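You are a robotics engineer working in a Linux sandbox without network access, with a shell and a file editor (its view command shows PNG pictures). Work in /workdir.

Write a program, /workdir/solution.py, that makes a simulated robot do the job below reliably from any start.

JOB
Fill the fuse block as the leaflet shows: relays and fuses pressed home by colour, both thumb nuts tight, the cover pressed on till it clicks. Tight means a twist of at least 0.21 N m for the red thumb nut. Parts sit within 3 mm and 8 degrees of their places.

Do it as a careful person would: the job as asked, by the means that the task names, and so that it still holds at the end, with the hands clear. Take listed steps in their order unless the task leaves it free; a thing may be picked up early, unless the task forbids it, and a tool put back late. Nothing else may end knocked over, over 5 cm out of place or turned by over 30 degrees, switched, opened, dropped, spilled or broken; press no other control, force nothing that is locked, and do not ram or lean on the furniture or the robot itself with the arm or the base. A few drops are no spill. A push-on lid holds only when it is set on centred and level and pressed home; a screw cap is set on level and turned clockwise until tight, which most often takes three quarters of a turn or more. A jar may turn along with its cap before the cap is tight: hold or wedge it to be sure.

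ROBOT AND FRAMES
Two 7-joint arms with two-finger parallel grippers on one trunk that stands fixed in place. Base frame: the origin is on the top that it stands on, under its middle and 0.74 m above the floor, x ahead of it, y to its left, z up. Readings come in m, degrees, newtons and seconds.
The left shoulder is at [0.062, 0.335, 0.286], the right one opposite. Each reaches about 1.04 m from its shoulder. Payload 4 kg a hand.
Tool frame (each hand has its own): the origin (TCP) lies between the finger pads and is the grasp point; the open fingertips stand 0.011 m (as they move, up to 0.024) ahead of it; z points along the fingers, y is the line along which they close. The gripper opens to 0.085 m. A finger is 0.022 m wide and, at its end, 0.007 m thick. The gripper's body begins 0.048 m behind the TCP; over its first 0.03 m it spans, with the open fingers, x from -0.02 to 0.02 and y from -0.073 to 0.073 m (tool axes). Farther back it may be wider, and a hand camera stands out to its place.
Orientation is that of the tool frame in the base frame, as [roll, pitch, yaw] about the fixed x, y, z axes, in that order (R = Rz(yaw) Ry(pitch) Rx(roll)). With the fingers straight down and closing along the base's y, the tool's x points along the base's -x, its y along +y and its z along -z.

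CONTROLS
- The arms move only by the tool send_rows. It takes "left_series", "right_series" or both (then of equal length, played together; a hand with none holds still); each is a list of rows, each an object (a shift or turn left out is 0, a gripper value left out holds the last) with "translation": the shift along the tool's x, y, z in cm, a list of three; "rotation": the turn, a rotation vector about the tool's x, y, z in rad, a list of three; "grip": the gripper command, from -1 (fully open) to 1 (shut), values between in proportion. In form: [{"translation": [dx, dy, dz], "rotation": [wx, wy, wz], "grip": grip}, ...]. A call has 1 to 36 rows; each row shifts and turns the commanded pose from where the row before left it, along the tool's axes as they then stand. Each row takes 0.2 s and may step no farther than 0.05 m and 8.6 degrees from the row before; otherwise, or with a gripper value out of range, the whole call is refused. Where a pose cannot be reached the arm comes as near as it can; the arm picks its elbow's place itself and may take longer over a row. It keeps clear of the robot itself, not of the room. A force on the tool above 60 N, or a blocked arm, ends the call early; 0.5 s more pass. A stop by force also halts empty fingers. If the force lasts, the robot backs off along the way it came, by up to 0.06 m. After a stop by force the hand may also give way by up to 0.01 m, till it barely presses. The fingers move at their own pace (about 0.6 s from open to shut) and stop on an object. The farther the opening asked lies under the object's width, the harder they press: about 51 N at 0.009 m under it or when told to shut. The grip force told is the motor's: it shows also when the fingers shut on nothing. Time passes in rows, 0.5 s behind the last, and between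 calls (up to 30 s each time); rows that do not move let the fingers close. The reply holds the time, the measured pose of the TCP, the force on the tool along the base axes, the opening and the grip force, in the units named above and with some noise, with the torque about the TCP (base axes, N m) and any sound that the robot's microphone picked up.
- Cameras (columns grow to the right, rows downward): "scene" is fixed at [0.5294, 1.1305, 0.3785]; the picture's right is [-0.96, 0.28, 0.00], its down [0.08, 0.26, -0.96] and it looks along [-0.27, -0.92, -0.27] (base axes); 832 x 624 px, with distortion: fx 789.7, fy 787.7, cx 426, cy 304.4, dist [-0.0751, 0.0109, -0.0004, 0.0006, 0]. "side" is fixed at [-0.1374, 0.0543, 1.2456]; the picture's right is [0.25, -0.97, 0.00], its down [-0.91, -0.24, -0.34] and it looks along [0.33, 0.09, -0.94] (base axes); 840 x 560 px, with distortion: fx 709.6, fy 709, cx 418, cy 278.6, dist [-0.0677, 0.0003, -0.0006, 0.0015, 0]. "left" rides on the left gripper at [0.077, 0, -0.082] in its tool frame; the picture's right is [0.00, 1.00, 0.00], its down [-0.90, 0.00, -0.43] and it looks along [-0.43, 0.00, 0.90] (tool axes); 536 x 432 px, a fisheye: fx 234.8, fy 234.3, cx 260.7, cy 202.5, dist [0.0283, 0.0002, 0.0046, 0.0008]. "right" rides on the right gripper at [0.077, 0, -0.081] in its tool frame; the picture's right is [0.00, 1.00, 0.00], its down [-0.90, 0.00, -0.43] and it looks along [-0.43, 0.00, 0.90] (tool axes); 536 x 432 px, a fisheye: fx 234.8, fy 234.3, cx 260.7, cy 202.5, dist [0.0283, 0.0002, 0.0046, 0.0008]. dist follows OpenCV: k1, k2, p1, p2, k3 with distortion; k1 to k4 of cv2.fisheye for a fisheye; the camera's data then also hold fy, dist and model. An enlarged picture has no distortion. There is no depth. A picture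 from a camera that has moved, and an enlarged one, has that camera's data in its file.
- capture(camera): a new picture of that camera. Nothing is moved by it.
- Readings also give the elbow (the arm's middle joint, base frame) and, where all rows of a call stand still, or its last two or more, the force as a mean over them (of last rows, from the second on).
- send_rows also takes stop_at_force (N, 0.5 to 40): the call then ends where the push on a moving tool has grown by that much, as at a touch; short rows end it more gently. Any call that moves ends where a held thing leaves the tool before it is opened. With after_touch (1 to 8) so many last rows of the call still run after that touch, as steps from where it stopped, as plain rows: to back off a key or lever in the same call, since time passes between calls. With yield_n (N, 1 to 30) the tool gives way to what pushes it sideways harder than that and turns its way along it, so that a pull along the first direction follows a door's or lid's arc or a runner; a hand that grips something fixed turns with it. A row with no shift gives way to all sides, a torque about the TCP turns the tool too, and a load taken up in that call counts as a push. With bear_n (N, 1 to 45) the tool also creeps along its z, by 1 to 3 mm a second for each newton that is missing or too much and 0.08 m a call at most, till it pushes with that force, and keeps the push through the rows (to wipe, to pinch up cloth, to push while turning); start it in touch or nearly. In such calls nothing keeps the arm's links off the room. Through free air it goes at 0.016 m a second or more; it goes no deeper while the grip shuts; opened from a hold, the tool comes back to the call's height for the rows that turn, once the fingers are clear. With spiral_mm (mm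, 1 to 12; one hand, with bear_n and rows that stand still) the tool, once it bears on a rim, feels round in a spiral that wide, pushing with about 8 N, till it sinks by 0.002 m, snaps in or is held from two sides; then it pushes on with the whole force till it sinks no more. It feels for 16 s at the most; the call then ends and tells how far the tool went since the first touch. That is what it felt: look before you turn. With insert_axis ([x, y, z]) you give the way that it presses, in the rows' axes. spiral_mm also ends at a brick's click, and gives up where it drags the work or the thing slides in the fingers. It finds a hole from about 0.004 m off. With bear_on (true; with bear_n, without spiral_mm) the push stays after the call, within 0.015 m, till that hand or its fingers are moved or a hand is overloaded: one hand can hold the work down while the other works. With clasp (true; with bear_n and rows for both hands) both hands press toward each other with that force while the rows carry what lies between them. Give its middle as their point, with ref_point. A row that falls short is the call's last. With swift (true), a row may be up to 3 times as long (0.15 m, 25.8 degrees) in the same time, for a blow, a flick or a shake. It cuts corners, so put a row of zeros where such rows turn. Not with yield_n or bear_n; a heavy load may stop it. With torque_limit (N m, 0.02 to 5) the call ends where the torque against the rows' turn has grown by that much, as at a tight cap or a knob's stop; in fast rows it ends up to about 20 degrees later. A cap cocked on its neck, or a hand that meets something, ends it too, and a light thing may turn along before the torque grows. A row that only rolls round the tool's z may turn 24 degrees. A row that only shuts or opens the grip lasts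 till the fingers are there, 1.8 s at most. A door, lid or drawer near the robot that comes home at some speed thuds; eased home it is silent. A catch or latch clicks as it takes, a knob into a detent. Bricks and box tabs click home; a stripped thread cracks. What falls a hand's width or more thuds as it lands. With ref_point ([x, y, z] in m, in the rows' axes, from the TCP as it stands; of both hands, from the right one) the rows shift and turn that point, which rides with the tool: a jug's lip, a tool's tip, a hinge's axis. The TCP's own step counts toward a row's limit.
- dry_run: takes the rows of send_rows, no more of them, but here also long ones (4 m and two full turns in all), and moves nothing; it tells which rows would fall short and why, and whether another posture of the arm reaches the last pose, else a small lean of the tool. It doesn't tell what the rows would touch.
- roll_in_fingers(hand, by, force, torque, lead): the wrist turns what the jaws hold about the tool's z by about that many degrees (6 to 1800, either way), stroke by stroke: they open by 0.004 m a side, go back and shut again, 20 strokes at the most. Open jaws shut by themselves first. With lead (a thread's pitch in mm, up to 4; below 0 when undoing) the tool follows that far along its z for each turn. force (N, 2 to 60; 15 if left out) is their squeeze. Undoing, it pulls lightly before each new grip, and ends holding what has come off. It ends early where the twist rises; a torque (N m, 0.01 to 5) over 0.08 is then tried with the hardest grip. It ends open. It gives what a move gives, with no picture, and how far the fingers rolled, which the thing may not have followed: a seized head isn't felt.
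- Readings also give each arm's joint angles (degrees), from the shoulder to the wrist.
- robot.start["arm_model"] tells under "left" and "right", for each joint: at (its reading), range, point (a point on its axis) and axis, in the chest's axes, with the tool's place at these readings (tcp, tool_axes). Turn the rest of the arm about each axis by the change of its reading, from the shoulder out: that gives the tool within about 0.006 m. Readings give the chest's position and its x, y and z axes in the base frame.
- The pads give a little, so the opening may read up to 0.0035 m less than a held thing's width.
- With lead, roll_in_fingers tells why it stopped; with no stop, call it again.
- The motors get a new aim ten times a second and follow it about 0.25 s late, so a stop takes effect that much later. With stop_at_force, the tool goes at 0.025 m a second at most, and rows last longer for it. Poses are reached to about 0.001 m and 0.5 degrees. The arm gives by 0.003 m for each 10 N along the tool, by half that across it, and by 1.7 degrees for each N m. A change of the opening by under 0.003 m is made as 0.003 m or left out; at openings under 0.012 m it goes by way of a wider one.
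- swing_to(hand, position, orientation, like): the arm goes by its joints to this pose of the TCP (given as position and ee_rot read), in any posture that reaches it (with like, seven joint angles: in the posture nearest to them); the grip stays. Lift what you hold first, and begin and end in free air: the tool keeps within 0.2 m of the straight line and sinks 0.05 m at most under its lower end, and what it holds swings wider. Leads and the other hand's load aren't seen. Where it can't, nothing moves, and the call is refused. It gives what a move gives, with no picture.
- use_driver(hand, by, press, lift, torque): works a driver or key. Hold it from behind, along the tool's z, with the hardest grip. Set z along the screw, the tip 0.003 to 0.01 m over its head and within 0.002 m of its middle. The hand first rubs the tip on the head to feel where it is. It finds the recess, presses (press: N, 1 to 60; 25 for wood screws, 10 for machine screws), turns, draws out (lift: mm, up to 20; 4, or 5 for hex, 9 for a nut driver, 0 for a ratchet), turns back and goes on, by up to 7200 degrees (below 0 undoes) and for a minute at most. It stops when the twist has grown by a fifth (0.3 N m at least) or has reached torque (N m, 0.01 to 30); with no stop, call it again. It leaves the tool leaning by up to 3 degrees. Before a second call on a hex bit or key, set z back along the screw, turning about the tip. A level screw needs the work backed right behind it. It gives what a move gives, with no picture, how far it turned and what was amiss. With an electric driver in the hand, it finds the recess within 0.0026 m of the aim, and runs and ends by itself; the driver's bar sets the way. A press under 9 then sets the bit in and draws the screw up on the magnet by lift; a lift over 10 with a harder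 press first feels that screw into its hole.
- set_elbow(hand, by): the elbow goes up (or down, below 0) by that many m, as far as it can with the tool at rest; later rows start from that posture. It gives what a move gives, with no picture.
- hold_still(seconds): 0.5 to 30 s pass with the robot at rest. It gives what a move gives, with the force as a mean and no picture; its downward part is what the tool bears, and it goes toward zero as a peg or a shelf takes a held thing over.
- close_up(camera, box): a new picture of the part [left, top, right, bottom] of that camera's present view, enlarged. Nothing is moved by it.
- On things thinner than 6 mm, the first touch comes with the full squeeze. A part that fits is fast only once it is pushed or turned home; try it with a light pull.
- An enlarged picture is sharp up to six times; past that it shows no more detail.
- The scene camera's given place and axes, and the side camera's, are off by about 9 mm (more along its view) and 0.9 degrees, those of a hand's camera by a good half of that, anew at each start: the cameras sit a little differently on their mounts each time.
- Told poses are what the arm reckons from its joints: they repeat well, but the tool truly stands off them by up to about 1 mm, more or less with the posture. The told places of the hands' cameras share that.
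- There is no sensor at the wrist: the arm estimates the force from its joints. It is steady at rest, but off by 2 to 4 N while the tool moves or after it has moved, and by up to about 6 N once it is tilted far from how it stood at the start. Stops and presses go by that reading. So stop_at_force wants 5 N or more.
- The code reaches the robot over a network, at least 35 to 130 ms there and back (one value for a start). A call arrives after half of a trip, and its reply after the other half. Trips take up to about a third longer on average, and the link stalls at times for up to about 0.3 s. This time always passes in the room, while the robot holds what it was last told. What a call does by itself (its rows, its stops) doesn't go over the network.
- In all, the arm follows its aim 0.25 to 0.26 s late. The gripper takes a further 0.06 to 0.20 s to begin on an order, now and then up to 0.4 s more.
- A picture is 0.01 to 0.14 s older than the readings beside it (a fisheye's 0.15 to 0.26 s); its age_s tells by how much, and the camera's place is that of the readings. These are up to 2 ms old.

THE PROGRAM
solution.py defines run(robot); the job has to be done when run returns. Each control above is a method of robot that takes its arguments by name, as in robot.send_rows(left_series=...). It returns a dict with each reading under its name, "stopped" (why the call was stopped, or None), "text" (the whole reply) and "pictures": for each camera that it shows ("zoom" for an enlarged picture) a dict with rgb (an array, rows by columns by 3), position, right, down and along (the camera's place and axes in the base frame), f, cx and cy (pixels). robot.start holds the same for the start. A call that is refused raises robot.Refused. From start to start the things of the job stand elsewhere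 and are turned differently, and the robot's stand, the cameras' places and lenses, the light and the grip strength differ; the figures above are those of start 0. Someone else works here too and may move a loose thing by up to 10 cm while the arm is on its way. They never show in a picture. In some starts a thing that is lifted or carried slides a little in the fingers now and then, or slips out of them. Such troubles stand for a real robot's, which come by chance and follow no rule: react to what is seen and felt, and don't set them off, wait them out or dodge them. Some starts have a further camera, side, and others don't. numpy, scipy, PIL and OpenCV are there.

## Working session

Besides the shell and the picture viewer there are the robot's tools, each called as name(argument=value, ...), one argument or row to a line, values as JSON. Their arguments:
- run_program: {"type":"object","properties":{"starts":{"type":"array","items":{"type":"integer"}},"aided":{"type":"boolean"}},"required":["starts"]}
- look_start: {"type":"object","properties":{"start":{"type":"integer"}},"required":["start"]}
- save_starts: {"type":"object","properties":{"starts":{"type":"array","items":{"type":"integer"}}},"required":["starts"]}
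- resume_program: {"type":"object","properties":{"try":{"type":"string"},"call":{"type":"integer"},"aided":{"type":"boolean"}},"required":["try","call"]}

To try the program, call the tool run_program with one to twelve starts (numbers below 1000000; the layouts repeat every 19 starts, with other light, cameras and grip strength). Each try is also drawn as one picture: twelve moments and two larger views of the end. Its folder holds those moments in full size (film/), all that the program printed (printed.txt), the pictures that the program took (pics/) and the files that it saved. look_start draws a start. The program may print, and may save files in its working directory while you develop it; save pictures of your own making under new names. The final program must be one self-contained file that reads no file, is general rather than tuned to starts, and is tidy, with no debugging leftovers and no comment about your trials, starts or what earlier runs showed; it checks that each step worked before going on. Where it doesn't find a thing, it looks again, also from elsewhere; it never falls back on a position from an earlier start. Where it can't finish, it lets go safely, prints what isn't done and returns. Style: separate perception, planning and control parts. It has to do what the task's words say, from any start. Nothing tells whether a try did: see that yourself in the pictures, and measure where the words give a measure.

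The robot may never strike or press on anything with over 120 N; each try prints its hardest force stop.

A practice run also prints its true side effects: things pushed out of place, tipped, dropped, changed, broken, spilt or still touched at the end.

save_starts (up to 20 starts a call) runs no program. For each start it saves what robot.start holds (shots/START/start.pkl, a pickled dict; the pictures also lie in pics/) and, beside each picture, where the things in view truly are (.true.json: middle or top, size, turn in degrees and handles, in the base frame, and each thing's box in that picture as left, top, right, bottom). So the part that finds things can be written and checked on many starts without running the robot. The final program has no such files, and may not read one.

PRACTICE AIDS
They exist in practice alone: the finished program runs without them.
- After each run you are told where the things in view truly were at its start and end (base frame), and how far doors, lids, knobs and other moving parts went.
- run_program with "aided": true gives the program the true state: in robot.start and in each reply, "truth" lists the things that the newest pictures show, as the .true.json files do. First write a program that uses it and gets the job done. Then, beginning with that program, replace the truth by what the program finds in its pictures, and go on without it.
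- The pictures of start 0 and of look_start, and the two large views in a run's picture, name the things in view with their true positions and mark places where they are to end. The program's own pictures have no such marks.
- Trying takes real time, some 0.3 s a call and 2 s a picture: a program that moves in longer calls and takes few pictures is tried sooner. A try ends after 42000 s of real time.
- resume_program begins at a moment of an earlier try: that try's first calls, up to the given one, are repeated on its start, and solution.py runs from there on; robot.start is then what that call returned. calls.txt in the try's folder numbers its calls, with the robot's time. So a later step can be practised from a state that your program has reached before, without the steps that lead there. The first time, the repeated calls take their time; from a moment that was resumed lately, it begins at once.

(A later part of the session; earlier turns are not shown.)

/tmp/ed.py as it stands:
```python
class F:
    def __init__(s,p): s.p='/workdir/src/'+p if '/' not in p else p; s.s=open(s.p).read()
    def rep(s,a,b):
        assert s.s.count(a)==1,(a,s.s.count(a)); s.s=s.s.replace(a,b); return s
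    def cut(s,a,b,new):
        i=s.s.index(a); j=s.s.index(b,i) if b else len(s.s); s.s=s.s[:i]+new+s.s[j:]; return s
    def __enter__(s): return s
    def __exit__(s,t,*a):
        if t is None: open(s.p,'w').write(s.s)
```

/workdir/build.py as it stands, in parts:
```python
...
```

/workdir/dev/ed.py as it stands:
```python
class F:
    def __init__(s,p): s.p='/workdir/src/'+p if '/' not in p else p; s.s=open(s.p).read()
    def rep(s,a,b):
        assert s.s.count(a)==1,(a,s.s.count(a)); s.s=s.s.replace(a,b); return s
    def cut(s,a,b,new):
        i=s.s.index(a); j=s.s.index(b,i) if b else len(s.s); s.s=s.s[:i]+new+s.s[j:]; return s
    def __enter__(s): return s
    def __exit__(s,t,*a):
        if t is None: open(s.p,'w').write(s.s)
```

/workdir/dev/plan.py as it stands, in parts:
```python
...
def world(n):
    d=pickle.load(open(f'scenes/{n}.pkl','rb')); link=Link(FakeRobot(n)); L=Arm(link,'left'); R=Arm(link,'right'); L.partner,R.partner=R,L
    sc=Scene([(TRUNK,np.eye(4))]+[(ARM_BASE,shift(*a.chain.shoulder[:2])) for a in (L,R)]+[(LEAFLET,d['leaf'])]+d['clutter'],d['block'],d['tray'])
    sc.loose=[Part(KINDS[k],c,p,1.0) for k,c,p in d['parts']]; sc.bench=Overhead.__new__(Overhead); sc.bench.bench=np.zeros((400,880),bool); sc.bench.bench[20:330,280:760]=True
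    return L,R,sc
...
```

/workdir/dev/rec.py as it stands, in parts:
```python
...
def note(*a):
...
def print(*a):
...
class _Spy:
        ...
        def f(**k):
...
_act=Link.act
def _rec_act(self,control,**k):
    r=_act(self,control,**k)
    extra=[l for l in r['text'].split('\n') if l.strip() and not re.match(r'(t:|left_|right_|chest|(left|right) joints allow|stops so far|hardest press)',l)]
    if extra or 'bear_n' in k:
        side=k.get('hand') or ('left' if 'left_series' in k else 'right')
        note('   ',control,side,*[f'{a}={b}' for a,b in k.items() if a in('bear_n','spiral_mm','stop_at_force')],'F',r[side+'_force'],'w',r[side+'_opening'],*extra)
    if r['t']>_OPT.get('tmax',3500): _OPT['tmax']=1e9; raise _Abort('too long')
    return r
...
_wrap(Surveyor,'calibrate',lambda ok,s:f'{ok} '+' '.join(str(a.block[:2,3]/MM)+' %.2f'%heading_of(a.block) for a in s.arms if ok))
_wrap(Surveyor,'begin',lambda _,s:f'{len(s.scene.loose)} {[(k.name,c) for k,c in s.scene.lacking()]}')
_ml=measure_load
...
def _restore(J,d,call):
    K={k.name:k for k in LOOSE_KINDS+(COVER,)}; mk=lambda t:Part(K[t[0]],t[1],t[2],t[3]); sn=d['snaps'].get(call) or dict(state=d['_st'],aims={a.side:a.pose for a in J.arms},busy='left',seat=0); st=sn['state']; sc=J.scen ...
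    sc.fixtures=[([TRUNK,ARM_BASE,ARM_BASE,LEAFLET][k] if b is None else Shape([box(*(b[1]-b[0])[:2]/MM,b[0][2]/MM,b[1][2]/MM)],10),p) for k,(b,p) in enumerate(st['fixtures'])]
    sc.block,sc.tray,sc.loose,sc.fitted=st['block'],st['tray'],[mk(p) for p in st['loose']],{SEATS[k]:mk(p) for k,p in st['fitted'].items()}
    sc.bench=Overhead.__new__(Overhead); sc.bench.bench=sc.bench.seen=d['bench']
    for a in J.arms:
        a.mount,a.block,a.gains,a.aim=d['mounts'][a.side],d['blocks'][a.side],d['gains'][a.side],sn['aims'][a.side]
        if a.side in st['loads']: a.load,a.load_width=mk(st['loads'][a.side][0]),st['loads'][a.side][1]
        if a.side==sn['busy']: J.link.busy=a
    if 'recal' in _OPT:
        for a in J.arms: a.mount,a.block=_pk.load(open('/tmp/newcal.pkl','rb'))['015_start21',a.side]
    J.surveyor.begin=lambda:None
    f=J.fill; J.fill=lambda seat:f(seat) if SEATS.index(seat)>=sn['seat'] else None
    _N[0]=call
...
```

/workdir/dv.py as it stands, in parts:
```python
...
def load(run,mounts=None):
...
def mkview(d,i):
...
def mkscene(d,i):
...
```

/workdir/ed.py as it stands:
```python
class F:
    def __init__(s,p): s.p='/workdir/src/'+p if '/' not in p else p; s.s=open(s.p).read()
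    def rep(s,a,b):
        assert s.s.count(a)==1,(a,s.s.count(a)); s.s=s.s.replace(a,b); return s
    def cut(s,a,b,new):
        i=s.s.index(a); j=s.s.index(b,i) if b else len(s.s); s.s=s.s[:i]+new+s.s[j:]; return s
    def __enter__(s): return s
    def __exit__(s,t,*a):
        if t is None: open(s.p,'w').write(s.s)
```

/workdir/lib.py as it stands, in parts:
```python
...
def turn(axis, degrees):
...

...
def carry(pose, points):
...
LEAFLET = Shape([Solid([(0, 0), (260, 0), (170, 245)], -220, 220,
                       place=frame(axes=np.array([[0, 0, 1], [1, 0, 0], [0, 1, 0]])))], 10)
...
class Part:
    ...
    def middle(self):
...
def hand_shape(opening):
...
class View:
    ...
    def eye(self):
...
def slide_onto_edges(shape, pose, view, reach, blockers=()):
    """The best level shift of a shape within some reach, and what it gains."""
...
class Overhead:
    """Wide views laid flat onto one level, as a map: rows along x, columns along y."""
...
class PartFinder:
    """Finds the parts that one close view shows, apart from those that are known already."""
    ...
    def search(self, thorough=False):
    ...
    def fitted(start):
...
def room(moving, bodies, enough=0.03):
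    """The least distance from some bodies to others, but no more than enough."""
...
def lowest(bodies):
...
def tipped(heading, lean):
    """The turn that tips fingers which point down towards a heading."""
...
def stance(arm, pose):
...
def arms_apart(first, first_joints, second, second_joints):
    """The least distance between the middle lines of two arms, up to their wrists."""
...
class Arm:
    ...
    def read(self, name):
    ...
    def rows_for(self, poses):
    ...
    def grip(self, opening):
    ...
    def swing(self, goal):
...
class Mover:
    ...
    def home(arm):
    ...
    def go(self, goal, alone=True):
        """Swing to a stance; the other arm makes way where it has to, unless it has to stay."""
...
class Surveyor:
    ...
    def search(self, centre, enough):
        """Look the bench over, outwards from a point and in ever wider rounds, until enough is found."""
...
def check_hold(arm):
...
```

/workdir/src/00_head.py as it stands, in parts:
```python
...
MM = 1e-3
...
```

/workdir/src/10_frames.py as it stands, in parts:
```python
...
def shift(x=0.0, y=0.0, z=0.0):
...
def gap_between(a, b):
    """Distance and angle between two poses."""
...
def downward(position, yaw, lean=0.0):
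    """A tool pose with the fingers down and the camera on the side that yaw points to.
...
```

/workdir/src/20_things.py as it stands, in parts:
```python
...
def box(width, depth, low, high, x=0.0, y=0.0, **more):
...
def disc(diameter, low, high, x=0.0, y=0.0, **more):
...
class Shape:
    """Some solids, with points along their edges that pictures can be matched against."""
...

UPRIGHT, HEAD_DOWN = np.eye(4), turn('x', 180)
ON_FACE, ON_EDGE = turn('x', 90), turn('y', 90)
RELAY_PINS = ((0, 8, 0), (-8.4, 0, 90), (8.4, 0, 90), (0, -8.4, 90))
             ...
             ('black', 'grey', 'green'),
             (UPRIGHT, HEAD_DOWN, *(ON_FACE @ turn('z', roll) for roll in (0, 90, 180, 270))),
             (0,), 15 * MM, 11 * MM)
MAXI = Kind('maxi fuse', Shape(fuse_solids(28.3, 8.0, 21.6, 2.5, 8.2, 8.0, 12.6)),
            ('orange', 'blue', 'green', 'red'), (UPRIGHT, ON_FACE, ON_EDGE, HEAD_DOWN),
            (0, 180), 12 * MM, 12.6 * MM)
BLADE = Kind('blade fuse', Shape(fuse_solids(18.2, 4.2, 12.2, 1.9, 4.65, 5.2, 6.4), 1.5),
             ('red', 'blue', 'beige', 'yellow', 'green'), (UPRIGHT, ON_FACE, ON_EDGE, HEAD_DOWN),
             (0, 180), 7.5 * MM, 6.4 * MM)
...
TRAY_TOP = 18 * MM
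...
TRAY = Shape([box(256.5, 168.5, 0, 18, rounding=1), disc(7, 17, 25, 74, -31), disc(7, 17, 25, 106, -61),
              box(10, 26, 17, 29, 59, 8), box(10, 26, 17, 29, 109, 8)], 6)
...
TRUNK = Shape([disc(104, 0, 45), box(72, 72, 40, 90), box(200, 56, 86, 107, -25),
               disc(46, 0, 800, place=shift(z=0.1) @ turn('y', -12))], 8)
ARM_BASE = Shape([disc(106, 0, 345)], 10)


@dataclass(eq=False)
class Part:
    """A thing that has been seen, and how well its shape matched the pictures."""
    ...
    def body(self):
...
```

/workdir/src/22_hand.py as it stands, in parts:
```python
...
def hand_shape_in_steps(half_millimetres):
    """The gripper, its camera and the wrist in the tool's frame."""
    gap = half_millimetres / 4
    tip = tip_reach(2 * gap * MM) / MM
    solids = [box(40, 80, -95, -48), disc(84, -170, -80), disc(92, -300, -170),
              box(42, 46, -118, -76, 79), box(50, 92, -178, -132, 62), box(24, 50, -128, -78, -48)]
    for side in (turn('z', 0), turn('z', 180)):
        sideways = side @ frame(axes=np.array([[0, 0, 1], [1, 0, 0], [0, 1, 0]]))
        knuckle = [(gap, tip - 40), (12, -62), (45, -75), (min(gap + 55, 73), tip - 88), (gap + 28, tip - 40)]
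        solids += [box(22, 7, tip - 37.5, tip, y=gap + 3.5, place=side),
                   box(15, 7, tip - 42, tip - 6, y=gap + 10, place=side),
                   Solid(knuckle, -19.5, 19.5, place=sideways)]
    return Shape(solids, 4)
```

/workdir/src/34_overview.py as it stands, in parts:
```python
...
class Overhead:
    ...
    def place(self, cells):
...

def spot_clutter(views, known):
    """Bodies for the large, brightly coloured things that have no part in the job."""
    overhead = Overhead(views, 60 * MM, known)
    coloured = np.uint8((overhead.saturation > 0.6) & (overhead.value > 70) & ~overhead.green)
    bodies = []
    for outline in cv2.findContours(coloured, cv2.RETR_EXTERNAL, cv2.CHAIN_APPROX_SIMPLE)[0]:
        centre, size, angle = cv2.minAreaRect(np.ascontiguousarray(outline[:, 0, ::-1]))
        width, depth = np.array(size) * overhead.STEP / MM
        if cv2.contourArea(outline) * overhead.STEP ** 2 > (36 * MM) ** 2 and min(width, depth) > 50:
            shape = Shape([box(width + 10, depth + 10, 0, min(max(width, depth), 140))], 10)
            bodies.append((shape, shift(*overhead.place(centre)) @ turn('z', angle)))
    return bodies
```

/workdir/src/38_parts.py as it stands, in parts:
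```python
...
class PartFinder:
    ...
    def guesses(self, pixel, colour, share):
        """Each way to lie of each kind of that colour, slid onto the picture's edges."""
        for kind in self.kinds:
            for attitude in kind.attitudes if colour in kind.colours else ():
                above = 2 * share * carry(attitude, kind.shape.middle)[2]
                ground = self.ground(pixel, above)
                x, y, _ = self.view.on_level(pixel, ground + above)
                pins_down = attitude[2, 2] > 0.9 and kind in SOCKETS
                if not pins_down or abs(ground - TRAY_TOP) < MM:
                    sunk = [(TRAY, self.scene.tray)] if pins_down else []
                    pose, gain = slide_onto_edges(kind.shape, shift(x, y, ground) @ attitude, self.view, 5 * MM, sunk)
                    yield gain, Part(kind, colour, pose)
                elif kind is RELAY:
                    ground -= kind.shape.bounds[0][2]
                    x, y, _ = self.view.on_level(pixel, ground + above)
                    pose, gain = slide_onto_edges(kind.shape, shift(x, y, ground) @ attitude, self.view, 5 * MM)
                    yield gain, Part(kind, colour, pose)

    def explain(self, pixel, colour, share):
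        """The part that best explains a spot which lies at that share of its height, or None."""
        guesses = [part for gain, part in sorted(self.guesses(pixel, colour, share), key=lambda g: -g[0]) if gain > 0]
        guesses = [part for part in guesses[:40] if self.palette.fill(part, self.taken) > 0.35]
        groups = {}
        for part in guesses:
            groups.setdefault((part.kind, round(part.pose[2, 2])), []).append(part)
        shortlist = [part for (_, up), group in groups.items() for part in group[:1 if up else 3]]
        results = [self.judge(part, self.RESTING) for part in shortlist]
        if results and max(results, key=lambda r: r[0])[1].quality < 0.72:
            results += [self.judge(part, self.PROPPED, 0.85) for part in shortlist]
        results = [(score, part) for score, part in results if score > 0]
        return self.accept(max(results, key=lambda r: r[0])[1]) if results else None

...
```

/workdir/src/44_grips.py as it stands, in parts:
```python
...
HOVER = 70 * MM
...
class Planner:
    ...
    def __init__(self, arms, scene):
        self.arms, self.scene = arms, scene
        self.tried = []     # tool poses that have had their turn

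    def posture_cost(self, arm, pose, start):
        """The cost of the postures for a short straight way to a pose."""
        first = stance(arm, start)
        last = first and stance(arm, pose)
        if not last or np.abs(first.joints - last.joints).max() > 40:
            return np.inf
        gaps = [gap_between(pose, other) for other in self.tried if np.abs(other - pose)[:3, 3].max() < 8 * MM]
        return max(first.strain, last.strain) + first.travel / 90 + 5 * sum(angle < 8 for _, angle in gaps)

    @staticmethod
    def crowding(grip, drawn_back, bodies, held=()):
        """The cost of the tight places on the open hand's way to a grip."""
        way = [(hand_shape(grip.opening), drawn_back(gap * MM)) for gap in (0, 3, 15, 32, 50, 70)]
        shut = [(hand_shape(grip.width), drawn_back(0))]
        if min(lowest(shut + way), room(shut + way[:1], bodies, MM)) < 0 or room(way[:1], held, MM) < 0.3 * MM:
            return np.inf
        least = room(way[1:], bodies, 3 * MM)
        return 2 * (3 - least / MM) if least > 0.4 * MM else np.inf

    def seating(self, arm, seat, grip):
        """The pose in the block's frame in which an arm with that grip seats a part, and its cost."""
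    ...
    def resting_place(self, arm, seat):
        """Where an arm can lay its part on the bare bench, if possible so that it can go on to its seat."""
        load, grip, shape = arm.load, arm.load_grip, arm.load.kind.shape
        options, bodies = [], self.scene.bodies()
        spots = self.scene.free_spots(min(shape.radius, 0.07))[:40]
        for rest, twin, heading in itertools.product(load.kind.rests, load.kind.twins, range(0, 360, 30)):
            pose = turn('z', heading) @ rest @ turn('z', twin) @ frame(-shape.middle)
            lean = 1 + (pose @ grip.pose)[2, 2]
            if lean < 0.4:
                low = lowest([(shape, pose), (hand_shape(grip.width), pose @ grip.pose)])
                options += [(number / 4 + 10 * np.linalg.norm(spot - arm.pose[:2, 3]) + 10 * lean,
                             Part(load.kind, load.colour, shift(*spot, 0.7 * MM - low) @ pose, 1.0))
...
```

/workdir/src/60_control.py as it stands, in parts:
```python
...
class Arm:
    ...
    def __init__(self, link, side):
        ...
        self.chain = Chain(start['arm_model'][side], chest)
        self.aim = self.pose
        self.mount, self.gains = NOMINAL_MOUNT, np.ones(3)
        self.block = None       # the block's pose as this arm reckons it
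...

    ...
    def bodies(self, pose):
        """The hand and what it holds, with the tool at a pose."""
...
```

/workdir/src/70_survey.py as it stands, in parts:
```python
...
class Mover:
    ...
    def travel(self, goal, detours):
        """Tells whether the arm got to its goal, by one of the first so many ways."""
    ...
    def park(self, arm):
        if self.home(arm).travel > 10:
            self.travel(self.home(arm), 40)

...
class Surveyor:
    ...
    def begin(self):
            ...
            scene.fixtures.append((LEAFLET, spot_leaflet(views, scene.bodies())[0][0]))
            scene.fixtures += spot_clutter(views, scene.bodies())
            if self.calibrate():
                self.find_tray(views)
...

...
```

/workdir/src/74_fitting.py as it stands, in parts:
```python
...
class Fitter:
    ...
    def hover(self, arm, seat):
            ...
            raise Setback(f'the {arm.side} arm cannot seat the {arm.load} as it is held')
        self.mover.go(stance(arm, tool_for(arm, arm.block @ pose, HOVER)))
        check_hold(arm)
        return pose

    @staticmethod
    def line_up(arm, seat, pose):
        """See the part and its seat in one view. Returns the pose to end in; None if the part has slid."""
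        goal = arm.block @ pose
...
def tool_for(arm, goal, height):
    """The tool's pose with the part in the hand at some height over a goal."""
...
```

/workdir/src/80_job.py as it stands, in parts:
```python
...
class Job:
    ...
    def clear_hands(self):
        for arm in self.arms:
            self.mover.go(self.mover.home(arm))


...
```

View /tmp/v.png

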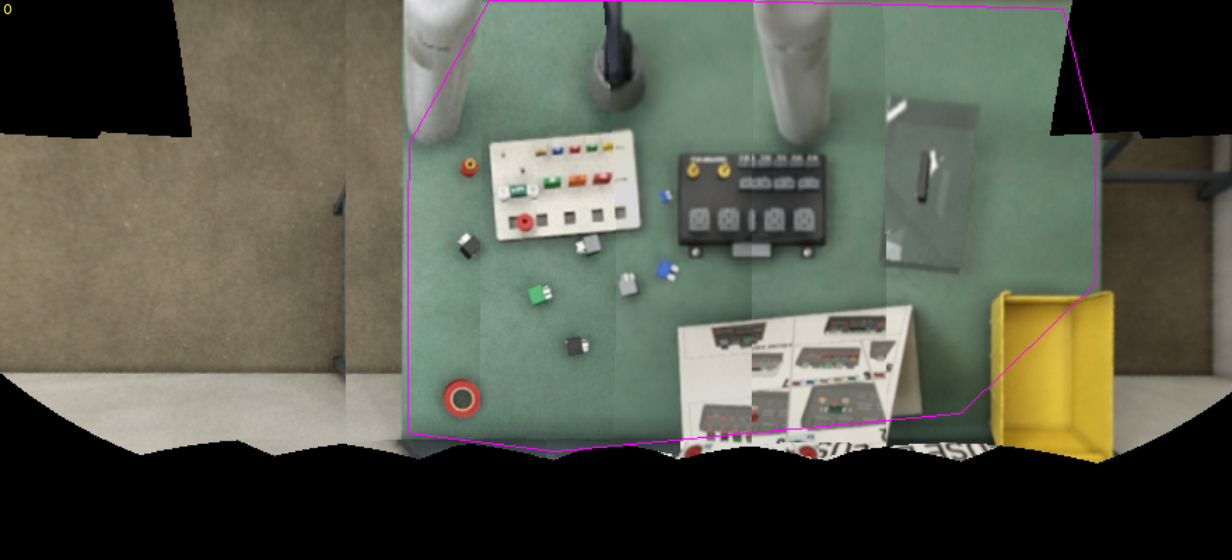

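```bash
cd /workdir && ./py - <<E
from ed import F
with F('/workdir/dev/rec.py') as f:
    f.rep("""    r=_act(self,control,**k)
""","""    try: r=_act(self,control,**k)
    except Refusal as e: note('    REFUSED',k.get('hand'),np.round(k.get('position',0),3),np.round(k.get('like',0)),str(e)[:300]); raise
""")
E
cat > dev/t_probe.py <<'E'
def _test(J):
    L,R=J.arms; sc=J.scene; M=J.mover
    for a in (R,L): M.go(M.home(a))
    def probe(tag,arm,poses,opening):
        arm.grip(opening); M.go(stance(arm,shift(z=0.06)@poses[0])); last=None
        for T in poses:
            s=stance(arm,T)
            if s is None: note(tag,'my IK ends',T[:3,3]); break
            rm=[room([(hand_shape(opening),T)],[f],0.1)/MM for f in sc.fixtures]; ap=arms_apart(arm,s.joints,arm.partner,arm.partner.joints)
            if min(rm)<-4: note(tag,'model -4 reached',T[:3,3],np.round(rm)); break
            try: arm.swing(s); last=(np.round(rm),round(ap,3),gap_between(arm.pose,T)[0]/MM,arm.read('force'))
            except Refusal:
                note(tag,'refused at',T[:3,3],np.round(rm),round(ap,3),'last ok',last)
                r=J.link.robot.dry_run(**{arm.side+'_series':arm.rows_for([T])}); note('  dry',r['text'][:300])
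                break
        arm.swing(stance(arm,poses[0])); arm.swing(stance(arm,shift(z=0.06)@poses[0]))
    def line(p0,d,n,yaw,lean=0,tip=None):
        return [shift(*(np.array(p0)+np.array(d)*i*0.005))@(tipped(*tip) if tip else np.eye(4))@downward((0,0,0),yaw,lean) for i in range(n)]
    for tag,arm,poses,op in [
      ('R knuckle to Lbase',R,line((0.21,0.30,0.14),(-1,0,0),20,90),0.005),
      ('R knuckle to Lbase y245',R,line((0.19,0.245,0.14),(-1,0,0),24,90),0.005),
      ('R knuckle to Lbase y245 cam-',R,line((0.19,0.245,0.14),(-1,0,0),24,-90),0.005),
      ('R lean20 y297',R,line((0.19,0.297,0.14),(-1,0,0),24,-90,tip=(90,20)),0.005),
      ('R cam to Lbase',R,line((0.27,0.29,0.14),(-1,0,0),24,0),0.005),
      ('R cam to Lbase b',R,line((0.27,0.29,0.14),(-1,0,0),24,180),0.005),
      ('R trunk',R,line((0.2,-0.0,0.06),(-1,0,0),30,90),0.02),
      ('R trunk lean',R,line((0.16,-0.0,0.04),(-1,0,0),30,0,tip=(180,30)),0.02),
      ('R own base lean45',R,line((0.2,-0.335,0.04),(-1,0,0),30,0,tip=(180,45)),0.02),
      ('R own base lean45b',R,line((0.2,-0.335,0.04),(-1,0,0),30,180,tip=(180,45)),0.02)]:
        try: probe(tag,arm,poses,op)
        except (Setback,AttributeError) as e: note(tag,'setback',e)
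    M.go(M.home(R))
    for tag,arm,poses,op in [
      ('L to Rbase',L,line((0.21,-0.30,0.06),(-1,0,0),20,90),0.02),
      ('L to Rbase y',L,line((0.1,-0.17,0.06),(0,-1,0),24,90),0.02),
      ('L to Rbase y2',L,line((0.1,-0.17,0.06),(0,-1,0),24,0),0.02)]:
        try: probe(tag,arm,poses,op)
        except (Setback,AttributeError) as e: note(tag,'setback',e)
E
cat src/10_frames.py | sed -n 1,71p; python build.py dev/rec.py dev/t_probe.py
```

```text
# ======================================================================================
# Frames
# ======================================================================================

def frame(position=(0, 0, 0), axes=np.eye(3)):
    pose = np.eye(4)
    pose[:3, :3], pose[:3, 3] = axes, position
    return pose


def shift(x=0.0, y=0.0, z=0.0):
    return frame((x, y, z))


def turn(axis, degrees):
    i, j = {'x': (1, 2), 'y': (2, 0), 'z': (0, 1)}[axis]
    c, s = np.cos(np.radians(degrees)), np.sin(np.radians(degrees))
    pose = np.eye(4)
    pose[i, i], pose[i, j], pose[j, i], pose[j, j] = c, -s, s, c
    return pose


def twist(motion):
    """The pose for a shift (first three numbers) and a rotation vector in radians."""
    return frame(motion[:3], cv2.Rodrigues(np.array(motion[3:], float))[0])


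def invert(pose):
    return frame(-pose[:3, 3] @ pose[:3, :3], pose[:3, :3].T)


def carry(pose, points):
    return np.asarray(points) @ pose[:3, :3].T + pose[:3, 3]


def rotation_of(pose):
    return Rotation.from_matrix(pose[:3, :3]).as_rotvec()


def heading_of(pose):
    return np.degrees(np.arctan2(pose[1, 0], pose[0, 0]))


def gap_between(a, b):
    """Distance and angle between two poses."""
    step = invert(a) @ b
    return np.linalg.norm(step[:3, 3]), np.degrees(np.linalg.norm(rotation_of(step)))


def between(a, b, share):
    step = invert(a) @ b
    return a @ twist(np.r_[step[:3, 3], rotation_of(step)] * share)


def straight(a, b, stride=0.04, swivel=8.0):
    """Poses on the straight way from a to b, the last being b."""
    distance, angle = gap_between(a, b)
    count = int(max(1, np.ceil(distance / stride), np.ceil(angle / swivel)))
    return [between(a, b, (i + 1) / count) for i in range(count)]


def unit(vectors):
    return vectors / np.maximum(np.linalg.norm(vectors, axis=-1, keepdims=True), 1e-12)


def downward(position, yaw, lean=0.0):
    """A tool pose with the fingers down and the camera on the side that yaw points to.

    A positive lean tips the fingers towards the camera's side.
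    """
    return frame(position) @ turn('z', yaw) @ turn('x', 180) @ turn('y', lean)
2514 lines
```

run_program(
  starts=[76],
  aided=true,
)

```text
start 76: the program ran to its end; ended at 405 s after 231 calls; force stops 0; side effects: none; picture: runs/029_start76/film.png
truly, at the start (base frame, m): main fuse middle [0.333, -0.206, 0.028], turned -90.0 degrees; black plug-in relay middle [0.383, -0.122, 0.025], turned -90.0 degrees; grey plug-in relay middle [0.434, 0.095, 0.014], turned -30.0 degrees; green plug-in relay middle [0.383, -0.17, 0.025], turned -90.0 degrees; black plug-in relay middle [0.419, -0.257, 0.017], turned -5.0 degrees; grey plug-in relay middle [0.383, -0.074, 0.025], turned -90.0 degrees; orange maxi fuse middle [0.325, -0.106, 0.023], turned -90.0 degrees; blue maxi fuse middle [0.325, -0.022, 0.023], turned -90.0 degrees; green maxi fuse middle [0.325, -0.148, 0.023], turned -90.0 degrees; red maxi fuse middle [0.325, -0.064, 0.023], turned -90.0 degrees; red blade fuse middle [0.207, -0.046, 0.002], turned -175.0 degrees; blue blade fuse middle [0.16, 0.002, 0.002], turned -151.0 degrees; beige blade fuse middle [0.129, -0.184, 0.002], turned 120.0 degrees; yellow blade fuse middle [0.132, 0.126, 0.002], turned 179.0 degrees; blue blade fuse middle [0.099, -0.113, 0.002], turned -117.0 degrees; green blade fuse middle [0.205, -0.124, 0.002], turned 143.0 degrees
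truly, at the end (base frame, m): main fuse middle [0.333, -0.206, 0.028], turned -90.0 degrees; black plug-in relay middle [0.383, -0.122, 0.025], turned -90.0 degrees; grey plug-in relay middle [0.434, 0.095, 0.014], turned -30.0 degrees; green plug-in relay middle [0.383, -0.17, 0.025], turned -90.0 degrees; black plug-in relay middle [0.419, -0.257, 0.017], turned -5.0 degrees; grey plug-in relay middle [0.383, -0.074, 0.025], turned -90.0 degrees; orange maxi fuse middle [0.325, -0.106, 0.023], turned -90.0 degrees; blue maxi fuse middle [0.325, -0.022, 0.023], turned -90.0 degrees; green maxi fuse middle [0.325, -0.148, 0.023], turned -90.0 degrees; red maxi fuse middle [0.325, -0.064, 0.023], turned -90.0 degrees; red blade fuse middle [0.207, -0.046, 0.002], turned -175.0 degrees; blue blade fuse middle [0.16, 0.002, 0.002], turned -151.0 degrees; beige blade fuse middle [0.129, -0.184, 0.002], turned 120.0 degrees; yellow blade fuse middle [0.132, 0.126, 0.002], turned 179.0 degrees; blue blade fuse middle [0.099, -0.113, 0.002], turned -117.0 degrees; green blade fuse middle [0.205, -0.124, 0.002], turned 143.0 degrees
```

```bash
cd /workdir; ./lg 029 420 | sed 's/np.float64//g'
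```

```text
#14 t30 v0     REFUSED right [0.175 0.3   0.14 ] [80. 53.  0. 53. -0. 74. 10.] swing_to was refused: it found no way there; nothing moved
#14 t30 v0 R knuckle to Lbase refused at [0.175 0.3   0.14 ] [100.   6. 100.] 0.116 last ok (array([100.,  11., 100.]), (0.12), (0.43588989435402864), [0.1, -0.3, 1.1])
#15 t30 v0   dry every row is in reach
#25 t39 v0     REFUSED right [0.165 0.245 0.14 ] [80. 45.  0. 70. -0. 65. 10.] swing_to was refused: it found no way there; nothing moved
#25 t39 v0 R knuckle to Lbase y245 refused at [0.165 0.245 0.14 ] [100.   6. 100.] 0.141 last ok (array([100.,  11., 100.]), (0.145), (0.6708203932499099), [-0.1, 0.1, 1.2])
#26 t39 v0   dry right hand would fall short: row 1 (row 1: the arm would meet the other arm; short by 0.004 m and 0.0 degrees; no clear posture reaches the last pose from here; it does with the tool turned by [0.0, 15.0, 0.0] degrees about the base axes)
#43 t78 v0     REFUSED right [0.13  0.245 0.14 ] [ 58.  58. -59.  70.  48.  77. 157.] swing_to was refused: it found no way there; nothing moved
#43 t78 v0 R knuckle to Lbase y245 cam- refused at [0.13  0.245 0.14 ] [100.  -1. 100.] 0.116 last ok (array([100.,   3., 100.]), (0.119), (0.7280109889280761), [0.4, 0.9, 0.3])
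#44 t78 v0   dry every row is in reach
#56 t122 v0     REFUSED right [0.155 0.297 0.14 ] [ 58.  47. -40.  83.  39.  42. 162.] swing_to was refused: it found no way there; nothing moved
#56 t122 v0 R lean20 y297 refused at [0.155 0.297 0.14 ] [100.  -0. 100.] 0.131 last ok (array([100.,   4., 100.]), (0.135), (0.5830951894845069), [-2.3, -1.8, 1.0])
#57 t122 v0   dry right hand would fall short: row 1 (row 1: the arm would meet the robot's body; short by 0.003 m and 0.0 degrees; no clear posture reaches the last pose from here; it does with the tool turned by [0.0, 14.0, 5.0] degrees about the base axes)
#82 t163 v0     REFUSED right [0.17 0.29 0.14] [ 80.  52.   0.  56.  -0.  72. -80.] swing_to was refused: it found no way there; nothing moved
#82 t163 v0 R cam to Lbase refused at [0.17 0.29 0.14] [100.  -0. 100.] 0.118 last ok (array([100.,   4., 100.]), (0.122), (0.36055512754641), [2.1, -1.6, -0.5])
#83 t163 v0   dry every row is in reach
#100 t187 v0     REFUSED right [0.21 0.29 0.14] [ 76.  53.   0.  53.  -0.  74. 104.] swing_to was refused: it found no way there; nothing moved
#100 t187 v0 R cam to Lbase b refused at [0.21 0.29 0.14] [100.   0. 100.] 0.151 last ok (array([100.,   4., 100.]), (0.156), (0.223606797749952), [0.5, -0.7, 1.1])
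#101 t187 v0   dry every row is in reach
#120 t210 v0 R trunk model -4 reached [0.125 0.    0.06 ] [ -5. 100. 100.]
#143 t234 v0     REFUSED right [0.07 0.   0.04] [ 63.  40.   0. 122. -43.  41. -25.] swing_to was refused: it found no way there; nothing moved
#143 t234 v0 R trunk lean refused at [0.07 0.   0.04] [ -2. 100. 100.] 0.36 last ok (array([  3., 100., 100.]), (0.362), (0.2000000000000028), [-0.3, -1.7, 2.2])
#144 t234 v0   dry every row is in reach
#161 t252 v0     REFUSED right [ 0.14  -0.335  0.04 ] [ -1.  47.   0. 135.   1.  43.   0.] swing_to was refused: it found no way there; nothing moved
#161 t252 v0 R own base lean45 refused at [ 0.14  -0.335  0.04 ] [100. 100.   3.] 0.669 last ok (array([100., 100.,   8.]), (0.669), (0.5916079783099693), [-0.8, -6.1, 1.2])
#162 t252 v0   dry every row is in reach
#179 t275 v0     REFUSED right [ 0.14  -0.335  0.04 ] [  14.   48.   20.  135.  -15.   45. -159.] swing_to was refused: it found no way there; nothing moved
#179 t275 v0 R own base lean45b refused at [ 0.14  -0.335  0.04 ] [100. 100.   3.] 0.659 last ok (array([100., 100.,   8.]), (0.659), (0.43588989435409403), [-0.6, -2.3, 1.3])
#180 t275 v0   dry every row is in reach
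#194 t323 v0     REFUSED left [ 0.175 -0.3    0.06 ] [ 60.  71. -60.  56.  56.  78. 163.] swing_to was refused: it found no way there; nothing moved
#194 t323 v0 L to Rbase refused at [ 0.175 -0.3    0.06 ] [100. 100.  -2.] 0.118 last ok (array([100., 100.,   3.]), (0.122), (0.600000000000048), [1.2, 2.8, -0.9])
#195 t323 v0   dry left hand would fall short: row 1 (row 1: the arm would meet the robot's body; short by 0.004 m and 0.0 degrees; no clear posture reaches the last pose from here; it does with the tool turned by [0.0, 15.0, 0.0] degrees about the base axes)
#211 t371 v0 L to Rbase y model -4 reached [ 0.1   -0.225  0.06 ] [ 89. 100.  -5.]
#228 t403 v0     REFUSED left [ 0.1  -0.22  0.06] [  65.   55.  -40.   81.   38.   58. -113.] swing_to was refused: it found no way there; nothing moved
#228 t403 v0 L to Rbase y2 refused at [ 0.1  -0.22  0.06] [100. 100.  -3.] 0.122 last ok (array([100., 100.,   1.]), (0.126), (0.5385164807134611), [0.7, 2.3, -0.3])
#229 t403 v0   dry every row is in reach
#231 t405 v0 END real 258 cpu 3
```

```bash
cd /workdir && ./py - <<E
from ed import F
with F('22_hand.py') as f:
    f.rep("disc(92, -300, -170)","disc(92, -355, -170)")
with F('20_things.py') as f:
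    f.rep("""UPRIGHT, HEAD_DOWN = np.eye(4), turn('x', 180)
ON_FACE""","""UPRIGHT, ON_PINS, HEAD_DOWN = np.eye(4), np.eye(4), turn('x', 180)    # upright, the pins are in the tray's slots
ON_FACE""")
    f.rep("(UPRIGHT, HEAD_DOWN, *(ON_FACE @","(UPRIGHT, ON_PINS, HEAD_DOWN, *(ON_FACE @")
    f.rep("""('orange', 'blue', 'green', 'red'), (UPRIGHT, ON_FACE""","""('orange', 'blue', 'green', 'red'), (UPRIGHT, ON_PINS, ON_FACE""")
    f.rep("""'yellow', 'green'), (UPRIGHT, ON_FACE""","""'yellow', 'green'), (UPRIGHT, ON_PINS, ON_FACE""")
    f.rep("""ARM_BASE = Shape([disc(106, 0, 345)], 10)
""","""ARM_BASE = Shape([disc(106, 0, 345)], 10)
WALL = Shape([box(100, 2400, 0, 1000, x=50)], 200)     # it begins at its frame's origin
""")
with F('38_parts.py') as f:
    f.cut("                pins_down = attitude","    def explain","""                sunk = [(TRAY, self.scene.tray)] if lowest([(kind.shape, attitude)]) < -MM else []
                if not sunk or abs(ground - TRAY_TOP) < MM:
                    pose, gain = slide_onto_edges(kind.shape, shift(x, y, ground) @ attitude, self.view, 5 * MM, sunk)
                    yield gain, Part(kind, colour, pose)

""")
    f.rep("""                above = 2 * share * carry(attitude, kind.shape.middle)[2]
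""","""                heights = carry(attitude, kind.shape.body_corners)[:, 2]
                above = heights.min() + share * np.ptp(heights)
""")
with F('34_overview.py') as f:
    f.rep("""def spot_clutter(""","""def spot_wall(overhead):
    \"\"\"The wall is taken to rise where the bench is last seen.\"\"\"
    far_edge = [np.flatnonzero(column).max() for column in overhead.bench.T if column.any()]
    return shift(overhead.place((np.percentile(far_edge, 75), 0))[0])


def spot_clutter(""")
with F('70_survey.py') as f:
    f.rep("""            scene.fixtures += spot_clutter(views, scene.bodies())
""","""            scene.fixtures += [(WALL, spot_wall(scene.bench)), *spot_clutter(views, scene.bodies())]
""")
    f.cut("    @staticmethod\n    def home(arm)","    def go(","")
    f.rep("""        if self.home(arm).travel > 10:
            self.travel(self.home(arm), 40)""","""        if arm.home.travel > 10:
            self.travel(arm.home, 40)""")
with F('80_job.py') as f:
    f.rep("self.mover.go(self.mover.home(arm))","self.mover.go(arm.home)")
with F('60_control.py') as f:
    f.rep("""        self.aim = self.pose
        self.mount""","""        self.home = stance(self, downward([0.3, 0.66 * self.outward, 0.36], 30 * self.outward))
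        self.aim = self.pose
        self.mount""")
with F('44_grips.py') as f:
    f.rep("""        return max(first.strain, last.strain) + first.travel / 90 + 5 * sum(angle < 8 for _, angle in gaps)
""","""        apart = arms_apart(arm, first.joints, arm.partner, arm.partner.home.joints)
        return (max(first.strain, last.strain) + first.travel / 90 + 400 * max(0.0, 0.135 - apart)
                + 5 * sum(angle < 8 for _, angle in gaps))
""")
    f.rep("""        least = room(way[1:], bodies, 3 * MM)
        return 2 * (3 - least / MM) if least > 0.4 * MM else np.inf
""","""        least = room(way[1:], bodies, 3 * MM)
        from_robot = room(way[-1:], [body for body in bodies if body[0] in (ARM_BASE, TRUNK)], 12 * MM)
        return 2 * (3 - least / MM) + 12 - from_robot / MM if least > 0.4 * MM else np.inf
""")
    f.rep("""        self.tried = []     # tool poses that have had their turn
""","""        self.tried = []     # tool poses that have had their turn
        self.chance = np.random.default_rng(0)
""")
    f.rep("""10 * np.linalg.norm(spot - arm.pose[:2, 3]) + 10 * lean,""","""10 * np.linalg.norm(spot - arm.pose[:2, 3]) + 10 * lean + self.chance.uniform(0, 4),""")
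with F('74_fitting.py') as f:
    f.rep("""        self.mover.go(stance(arm, tool_for(arm, arm.block @ pose, HOVER)))
        check_hold(arm)
""","""        try:
            self.mover.go(stance(arm, tool_for(arm, arm.block @ pose, HOVER)))
        except Setback:
            self.planner.tried.append(tool_for(arm, arm.block @ pose, 0))
            raise
        check_hold(arm)
""")
E
grep -n "fixtures" dev/rec.py dv.py dev/plan.py | cut -c1-260
```

```text
dev/rec.py:16:    return dict(block=sc.block,tray=sc.tray,fixtures=[(None,p) if s in(TRUNK,ARM_BASE,LEAFLET) else ((s.low,s.high),p) for s,p in sc.fixtures],loose=[_pt(p) for p in sc.loose],fitted={SEATS.index(s):_pt(p) for s,p in sc.fitted.items()},
dev/rec.py:81:    sc.fixtures=[([TRUNK,ARM_BASE,ARM_BASE,LEAFLET][k] if b is None else Shape([box(*(b[1]-b[0])[:2]/MM,b[0][2]/MM,b[1][2]/MM)],10),p) for k,(b,p) in enumerate(st['fixtures'])]
dv.py:61:    for k,(b,p) in enumerate(st['fixtures']):
```

```bash
cd /workdir && ./py - <<E
from ed import F
with F('/workdir/dev/rec.py') as f:
    f.rep("s in(TRUNK,ARM_BASE,LEAFLET)","s in(TRUNK,ARM_BASE,LEAFLET,WALL)"); f.rep("[TRUNK,ARM_BASE,ARM_BASE,LEAFLET][k]","[TRUNK,ARM_BASE,ARM_BASE,LEAFLET,WALL][k]")
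    f.rep("sc.bench.bench=sc.bench.seen=d['bench']\n","sc.bench.bench=sc.bench.seen=d['bench']\n    if not any(s is WALL for s,_ in sc.fixtures): sc.fixtures.insert(4,(WALL,spot_wall(sc.bench)))\n")
    f.rep("""f'{len(s.scene.loose)} {[""","""f'wall {s.scene.fixtures[4][1][0,3]:.3f} {len(s.scene.loose)} {[""")
with F('/workdir/dv.py') as f: f.rep("[TRUNK,ARM_BASE,ARM_BASE,LEAFLET][k]","[TRUNK,ARM_BASE,ARM_BASE,LEAFLET,WALL][k]")
with F('/workdir/dev/plan.py') as f: f.rep("[(LEAFLET,d['leaf'])]","[(LEAFLET,d['leaf']),(WALL,shift(0.64))]")
E
python build.py && time ./py dev/plan.py; ./py - <<E
from dv import *
for f in sorted(glob.glob('runs/02[27]*/rec.pkl')):
    d=pickle.load(open(f,'rb')); o=Overhead.__new__(Overhead); o.bench=d['bench']; print(f,spot_wall(o)[0,3])
d=pickle.load(open('runs/028_start66/rec.pkl','rb'))
for i in (2,3,21,61,62,66,73,74):
    v=mkview(d,i); sc=mkscene(d,i); sc.loose=[p for p in sc.loose if np.linalg.norm(p.middle[:2]-[0.33,0.01])>0.02]
    print(i,d['views'][i]['tag'],[(str(p),p.middle*1000,p.pose[2,:3],round(p.quality,2)) for p in PartFinder(v,sc,[*sc.loose,*sc.fitted.values()]).search()])
E
```

```text
2521 lines
2 ma:Rf th:Lf th:Lf re:Lf re:Lf re:Rf re:Rf re:Rf ma:Rf ma:Rf ma:Rf ma:Rf bl:Lm/15[ 0.09 -0.05] bl:Lpm0 bl:Rf bl:Lm[0.28 0.03] bl:Lm[0.36 0.04] bl:Rpm4 co:Lf 36s
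0 ma:Lf/20 th:Lf th:Lpm1 re:Lf re:Lf re:Rf re:Lpm0 re:Rpm1 ma:Rf ma:Rf ma:Rf ma:Rf bl:Lpm0 bl:Lpm0 bl:Lpm0 bl:Rpm4 bl:Lpm0 bl:Lpm0 co:Lf 50s
3 ma:Rf th:Lf th:Lf re:Lf re:Lf re:Lf re:Lf re:Rpm0 ma:Rf/10 ma:Rf ma:Rf ma:Rf bl:Rf/10 bl:Lpm0 bl:Lpm0 bl:Rd[0.13 0.03][0.03 0.01] bl:Rpm8 bl:Lpm0 co:Lf 40s
4 ma:Lf/20 th:Rf th:Lf re:Lf re:Lf re:Rpm1 re:Lpm0 re:Rpm0 ma:Rf/10 ma:Rf ma:Rf ma:Rf bl:Lpm0 bl:Rf bl:Rf bl:Rf bl:Lm[ 0.09 -0.09] bl:Rf co:Lf 35s
5 ma:Rf th:Rf th:Lf re:Lf re:Lf re:Lf re:Rpm0 re:Rpm0 ma:Rf/10 ma:Rf ma:Rf ma:Rf bl:Rf bl:Rf bl:Lpm0 bl:Rf bl:Rpm8 bl:Rf co:Lf 34s
6 ma:Lf th:Lf th:Lf re:Rf re:Rf re:Rf re:Lpm0 re:Rpm0 ma:Rf ma:Lpm0 ma:Rf ma:Rf bl:Rm/45[0.08 0.  ] bl:Lpm0 bl:Lm[-0.   -0.09] bl:Rpm8 bl:Rm[0.13 0.06] bl:Rf co:Lf/10 38s
7 ma:Lf/20 th:Rf th:Lf re:Lf re:Lf re:Lf re:Rpm0 re:Rpm0 ma:Rf/10 ma:Rf ma:Rf ma:Rf bl:Lm/15[ 0.13 -0.03] bl:Rpm15 bl:Lpm0 bl:Rm/15[0.1  0.08] bl:Lm/15[ 0.08 -0.03] bl:Rf co:Lf 40s
8 ma:Lf/20 th:Rf th:Lf re:Rpm1 re:Rpm1 re:Rpm1 re:Lpm0 re:Rp/15m0 ma:Rf/10 ma:Lp/15m0 ma:Rf ma:Rf bl:Rf bl:Rf bl:Rf bl:Lpm0 bl:Rd[0.25 0.09][-0.08  0.  ]<7s> bl:Ld[ 0.22 -0.07][-0.05  0.  ]<8s> co:Lf 55s
9 ma:Lf/20 th:Rf th:Lp/15m1 re:Lpm0 re:Lpm0 re:Lpm0 re:Lpm0 re:Lpm0 ma:Rf/10 ma:Lpm0 ma:Rf/10 ma:Rf bl:Lm[ 0.13 -0.08] bl:Rf/40 bl:Rf/30 bl:Lf/40 bl:Rm[0.2  0.08] bl:Rf co:Lf/30 35s
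11 ma:Rf th:Lf th:Lpm1 re:Lf re:Lf re:Lf re:Rf re:Lpm0 ma:Rf/10 ma:Rf ma:Rf ma:Rf bl:Rf bl:Rf bl:Lpm0 bl:Rd[0.32 0.09][-0.07 -0.04]<7s> bl:Rpm8 bl:Lpm0 co:Lf 41s
10 ma:Rf th:Lf th:Lpm1 re:Lf re:Lf/7 re:Lf re:Lf re:Rpm0 ma:Rf/10 ma:Rd[0.22 0.22][-0.03  0.  ]<13s> ma:Rf ma:Rf bl:Rm/15[0.13 0.  ] bl:Rf bl:Ld/20[ 0.11 -0.05][-0.   -0.05] bl:Rpm8 bl:Rpm8 bl:Lpm0 co:Lf 56s
12 ma:Rf th:Lf th:Lf re:Lf re:Lf re:Lf re:Lf re:Rpm0 ma:Rf/10 ma:Rf ma:Rf ma:Rf bl:Rpm11 bl:Lpm0 bl:Lm/15[0.1  0.01] bl:Rd[0.22 0.15][-0.07 -0.04] bl:Rpm8 bl:Rf co:Rf 40s
runs/022_start39/rec.pkl 0.6575
runs/022_start51/rec.pkl 0.6575
runs/027_start57/rec.pkl 0.6575
runs/027_start65/rec.pkl 0.6575
runs/027_start66/rec.pkl 0.645
runs/027_start67/rec.pkl 0.66
2 set_down [('red blade fuse', array([329.75,   9.69,  12.5 ]), array([-0.  , -0.01,  1.  ]), np.float64(0.94))]
3 approach [('red blade fuse', array([330.33,   9.61,  12.55]), array([-0.,  0.,  1.]), np.float64(0.95))]
21 set_down []
61 set_down [('blue blade fuse', array([329.92,  10.31,  12.51]), array([0., 0., 1.]), np.float64(0.95))]
62 approach [('blue blade fuse', array([329.39,   9.82,  12.51]), array([0.  , 0.01, 1.  ]), np.float64(0.94))]
66 set_down [('blue blade fuse', array([328.5 ,  -2.04,   2.67]), array([ 0.01,  1.  , -0.  ]), np.float64(0.95))]
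73 set_down [('blue blade fuse', array([330.28,   9.82,  12.51]), array([-0., -0.,  1.]), np.float64(0.9))]
74 approach [('blue blade fuse', array([330.57,   9.8 ,  12.51]), array([-0.,  0.,  1.]), np.float64(0.9))]
real	4m27.410s
user	8m16.299s
sys	0m0.414s
```

```bash
cd /workdir && cp -r src bak/src_030 && python build.py dev/rec.py setbacks=14 tmax=3500
```

```text
2521 lines
```

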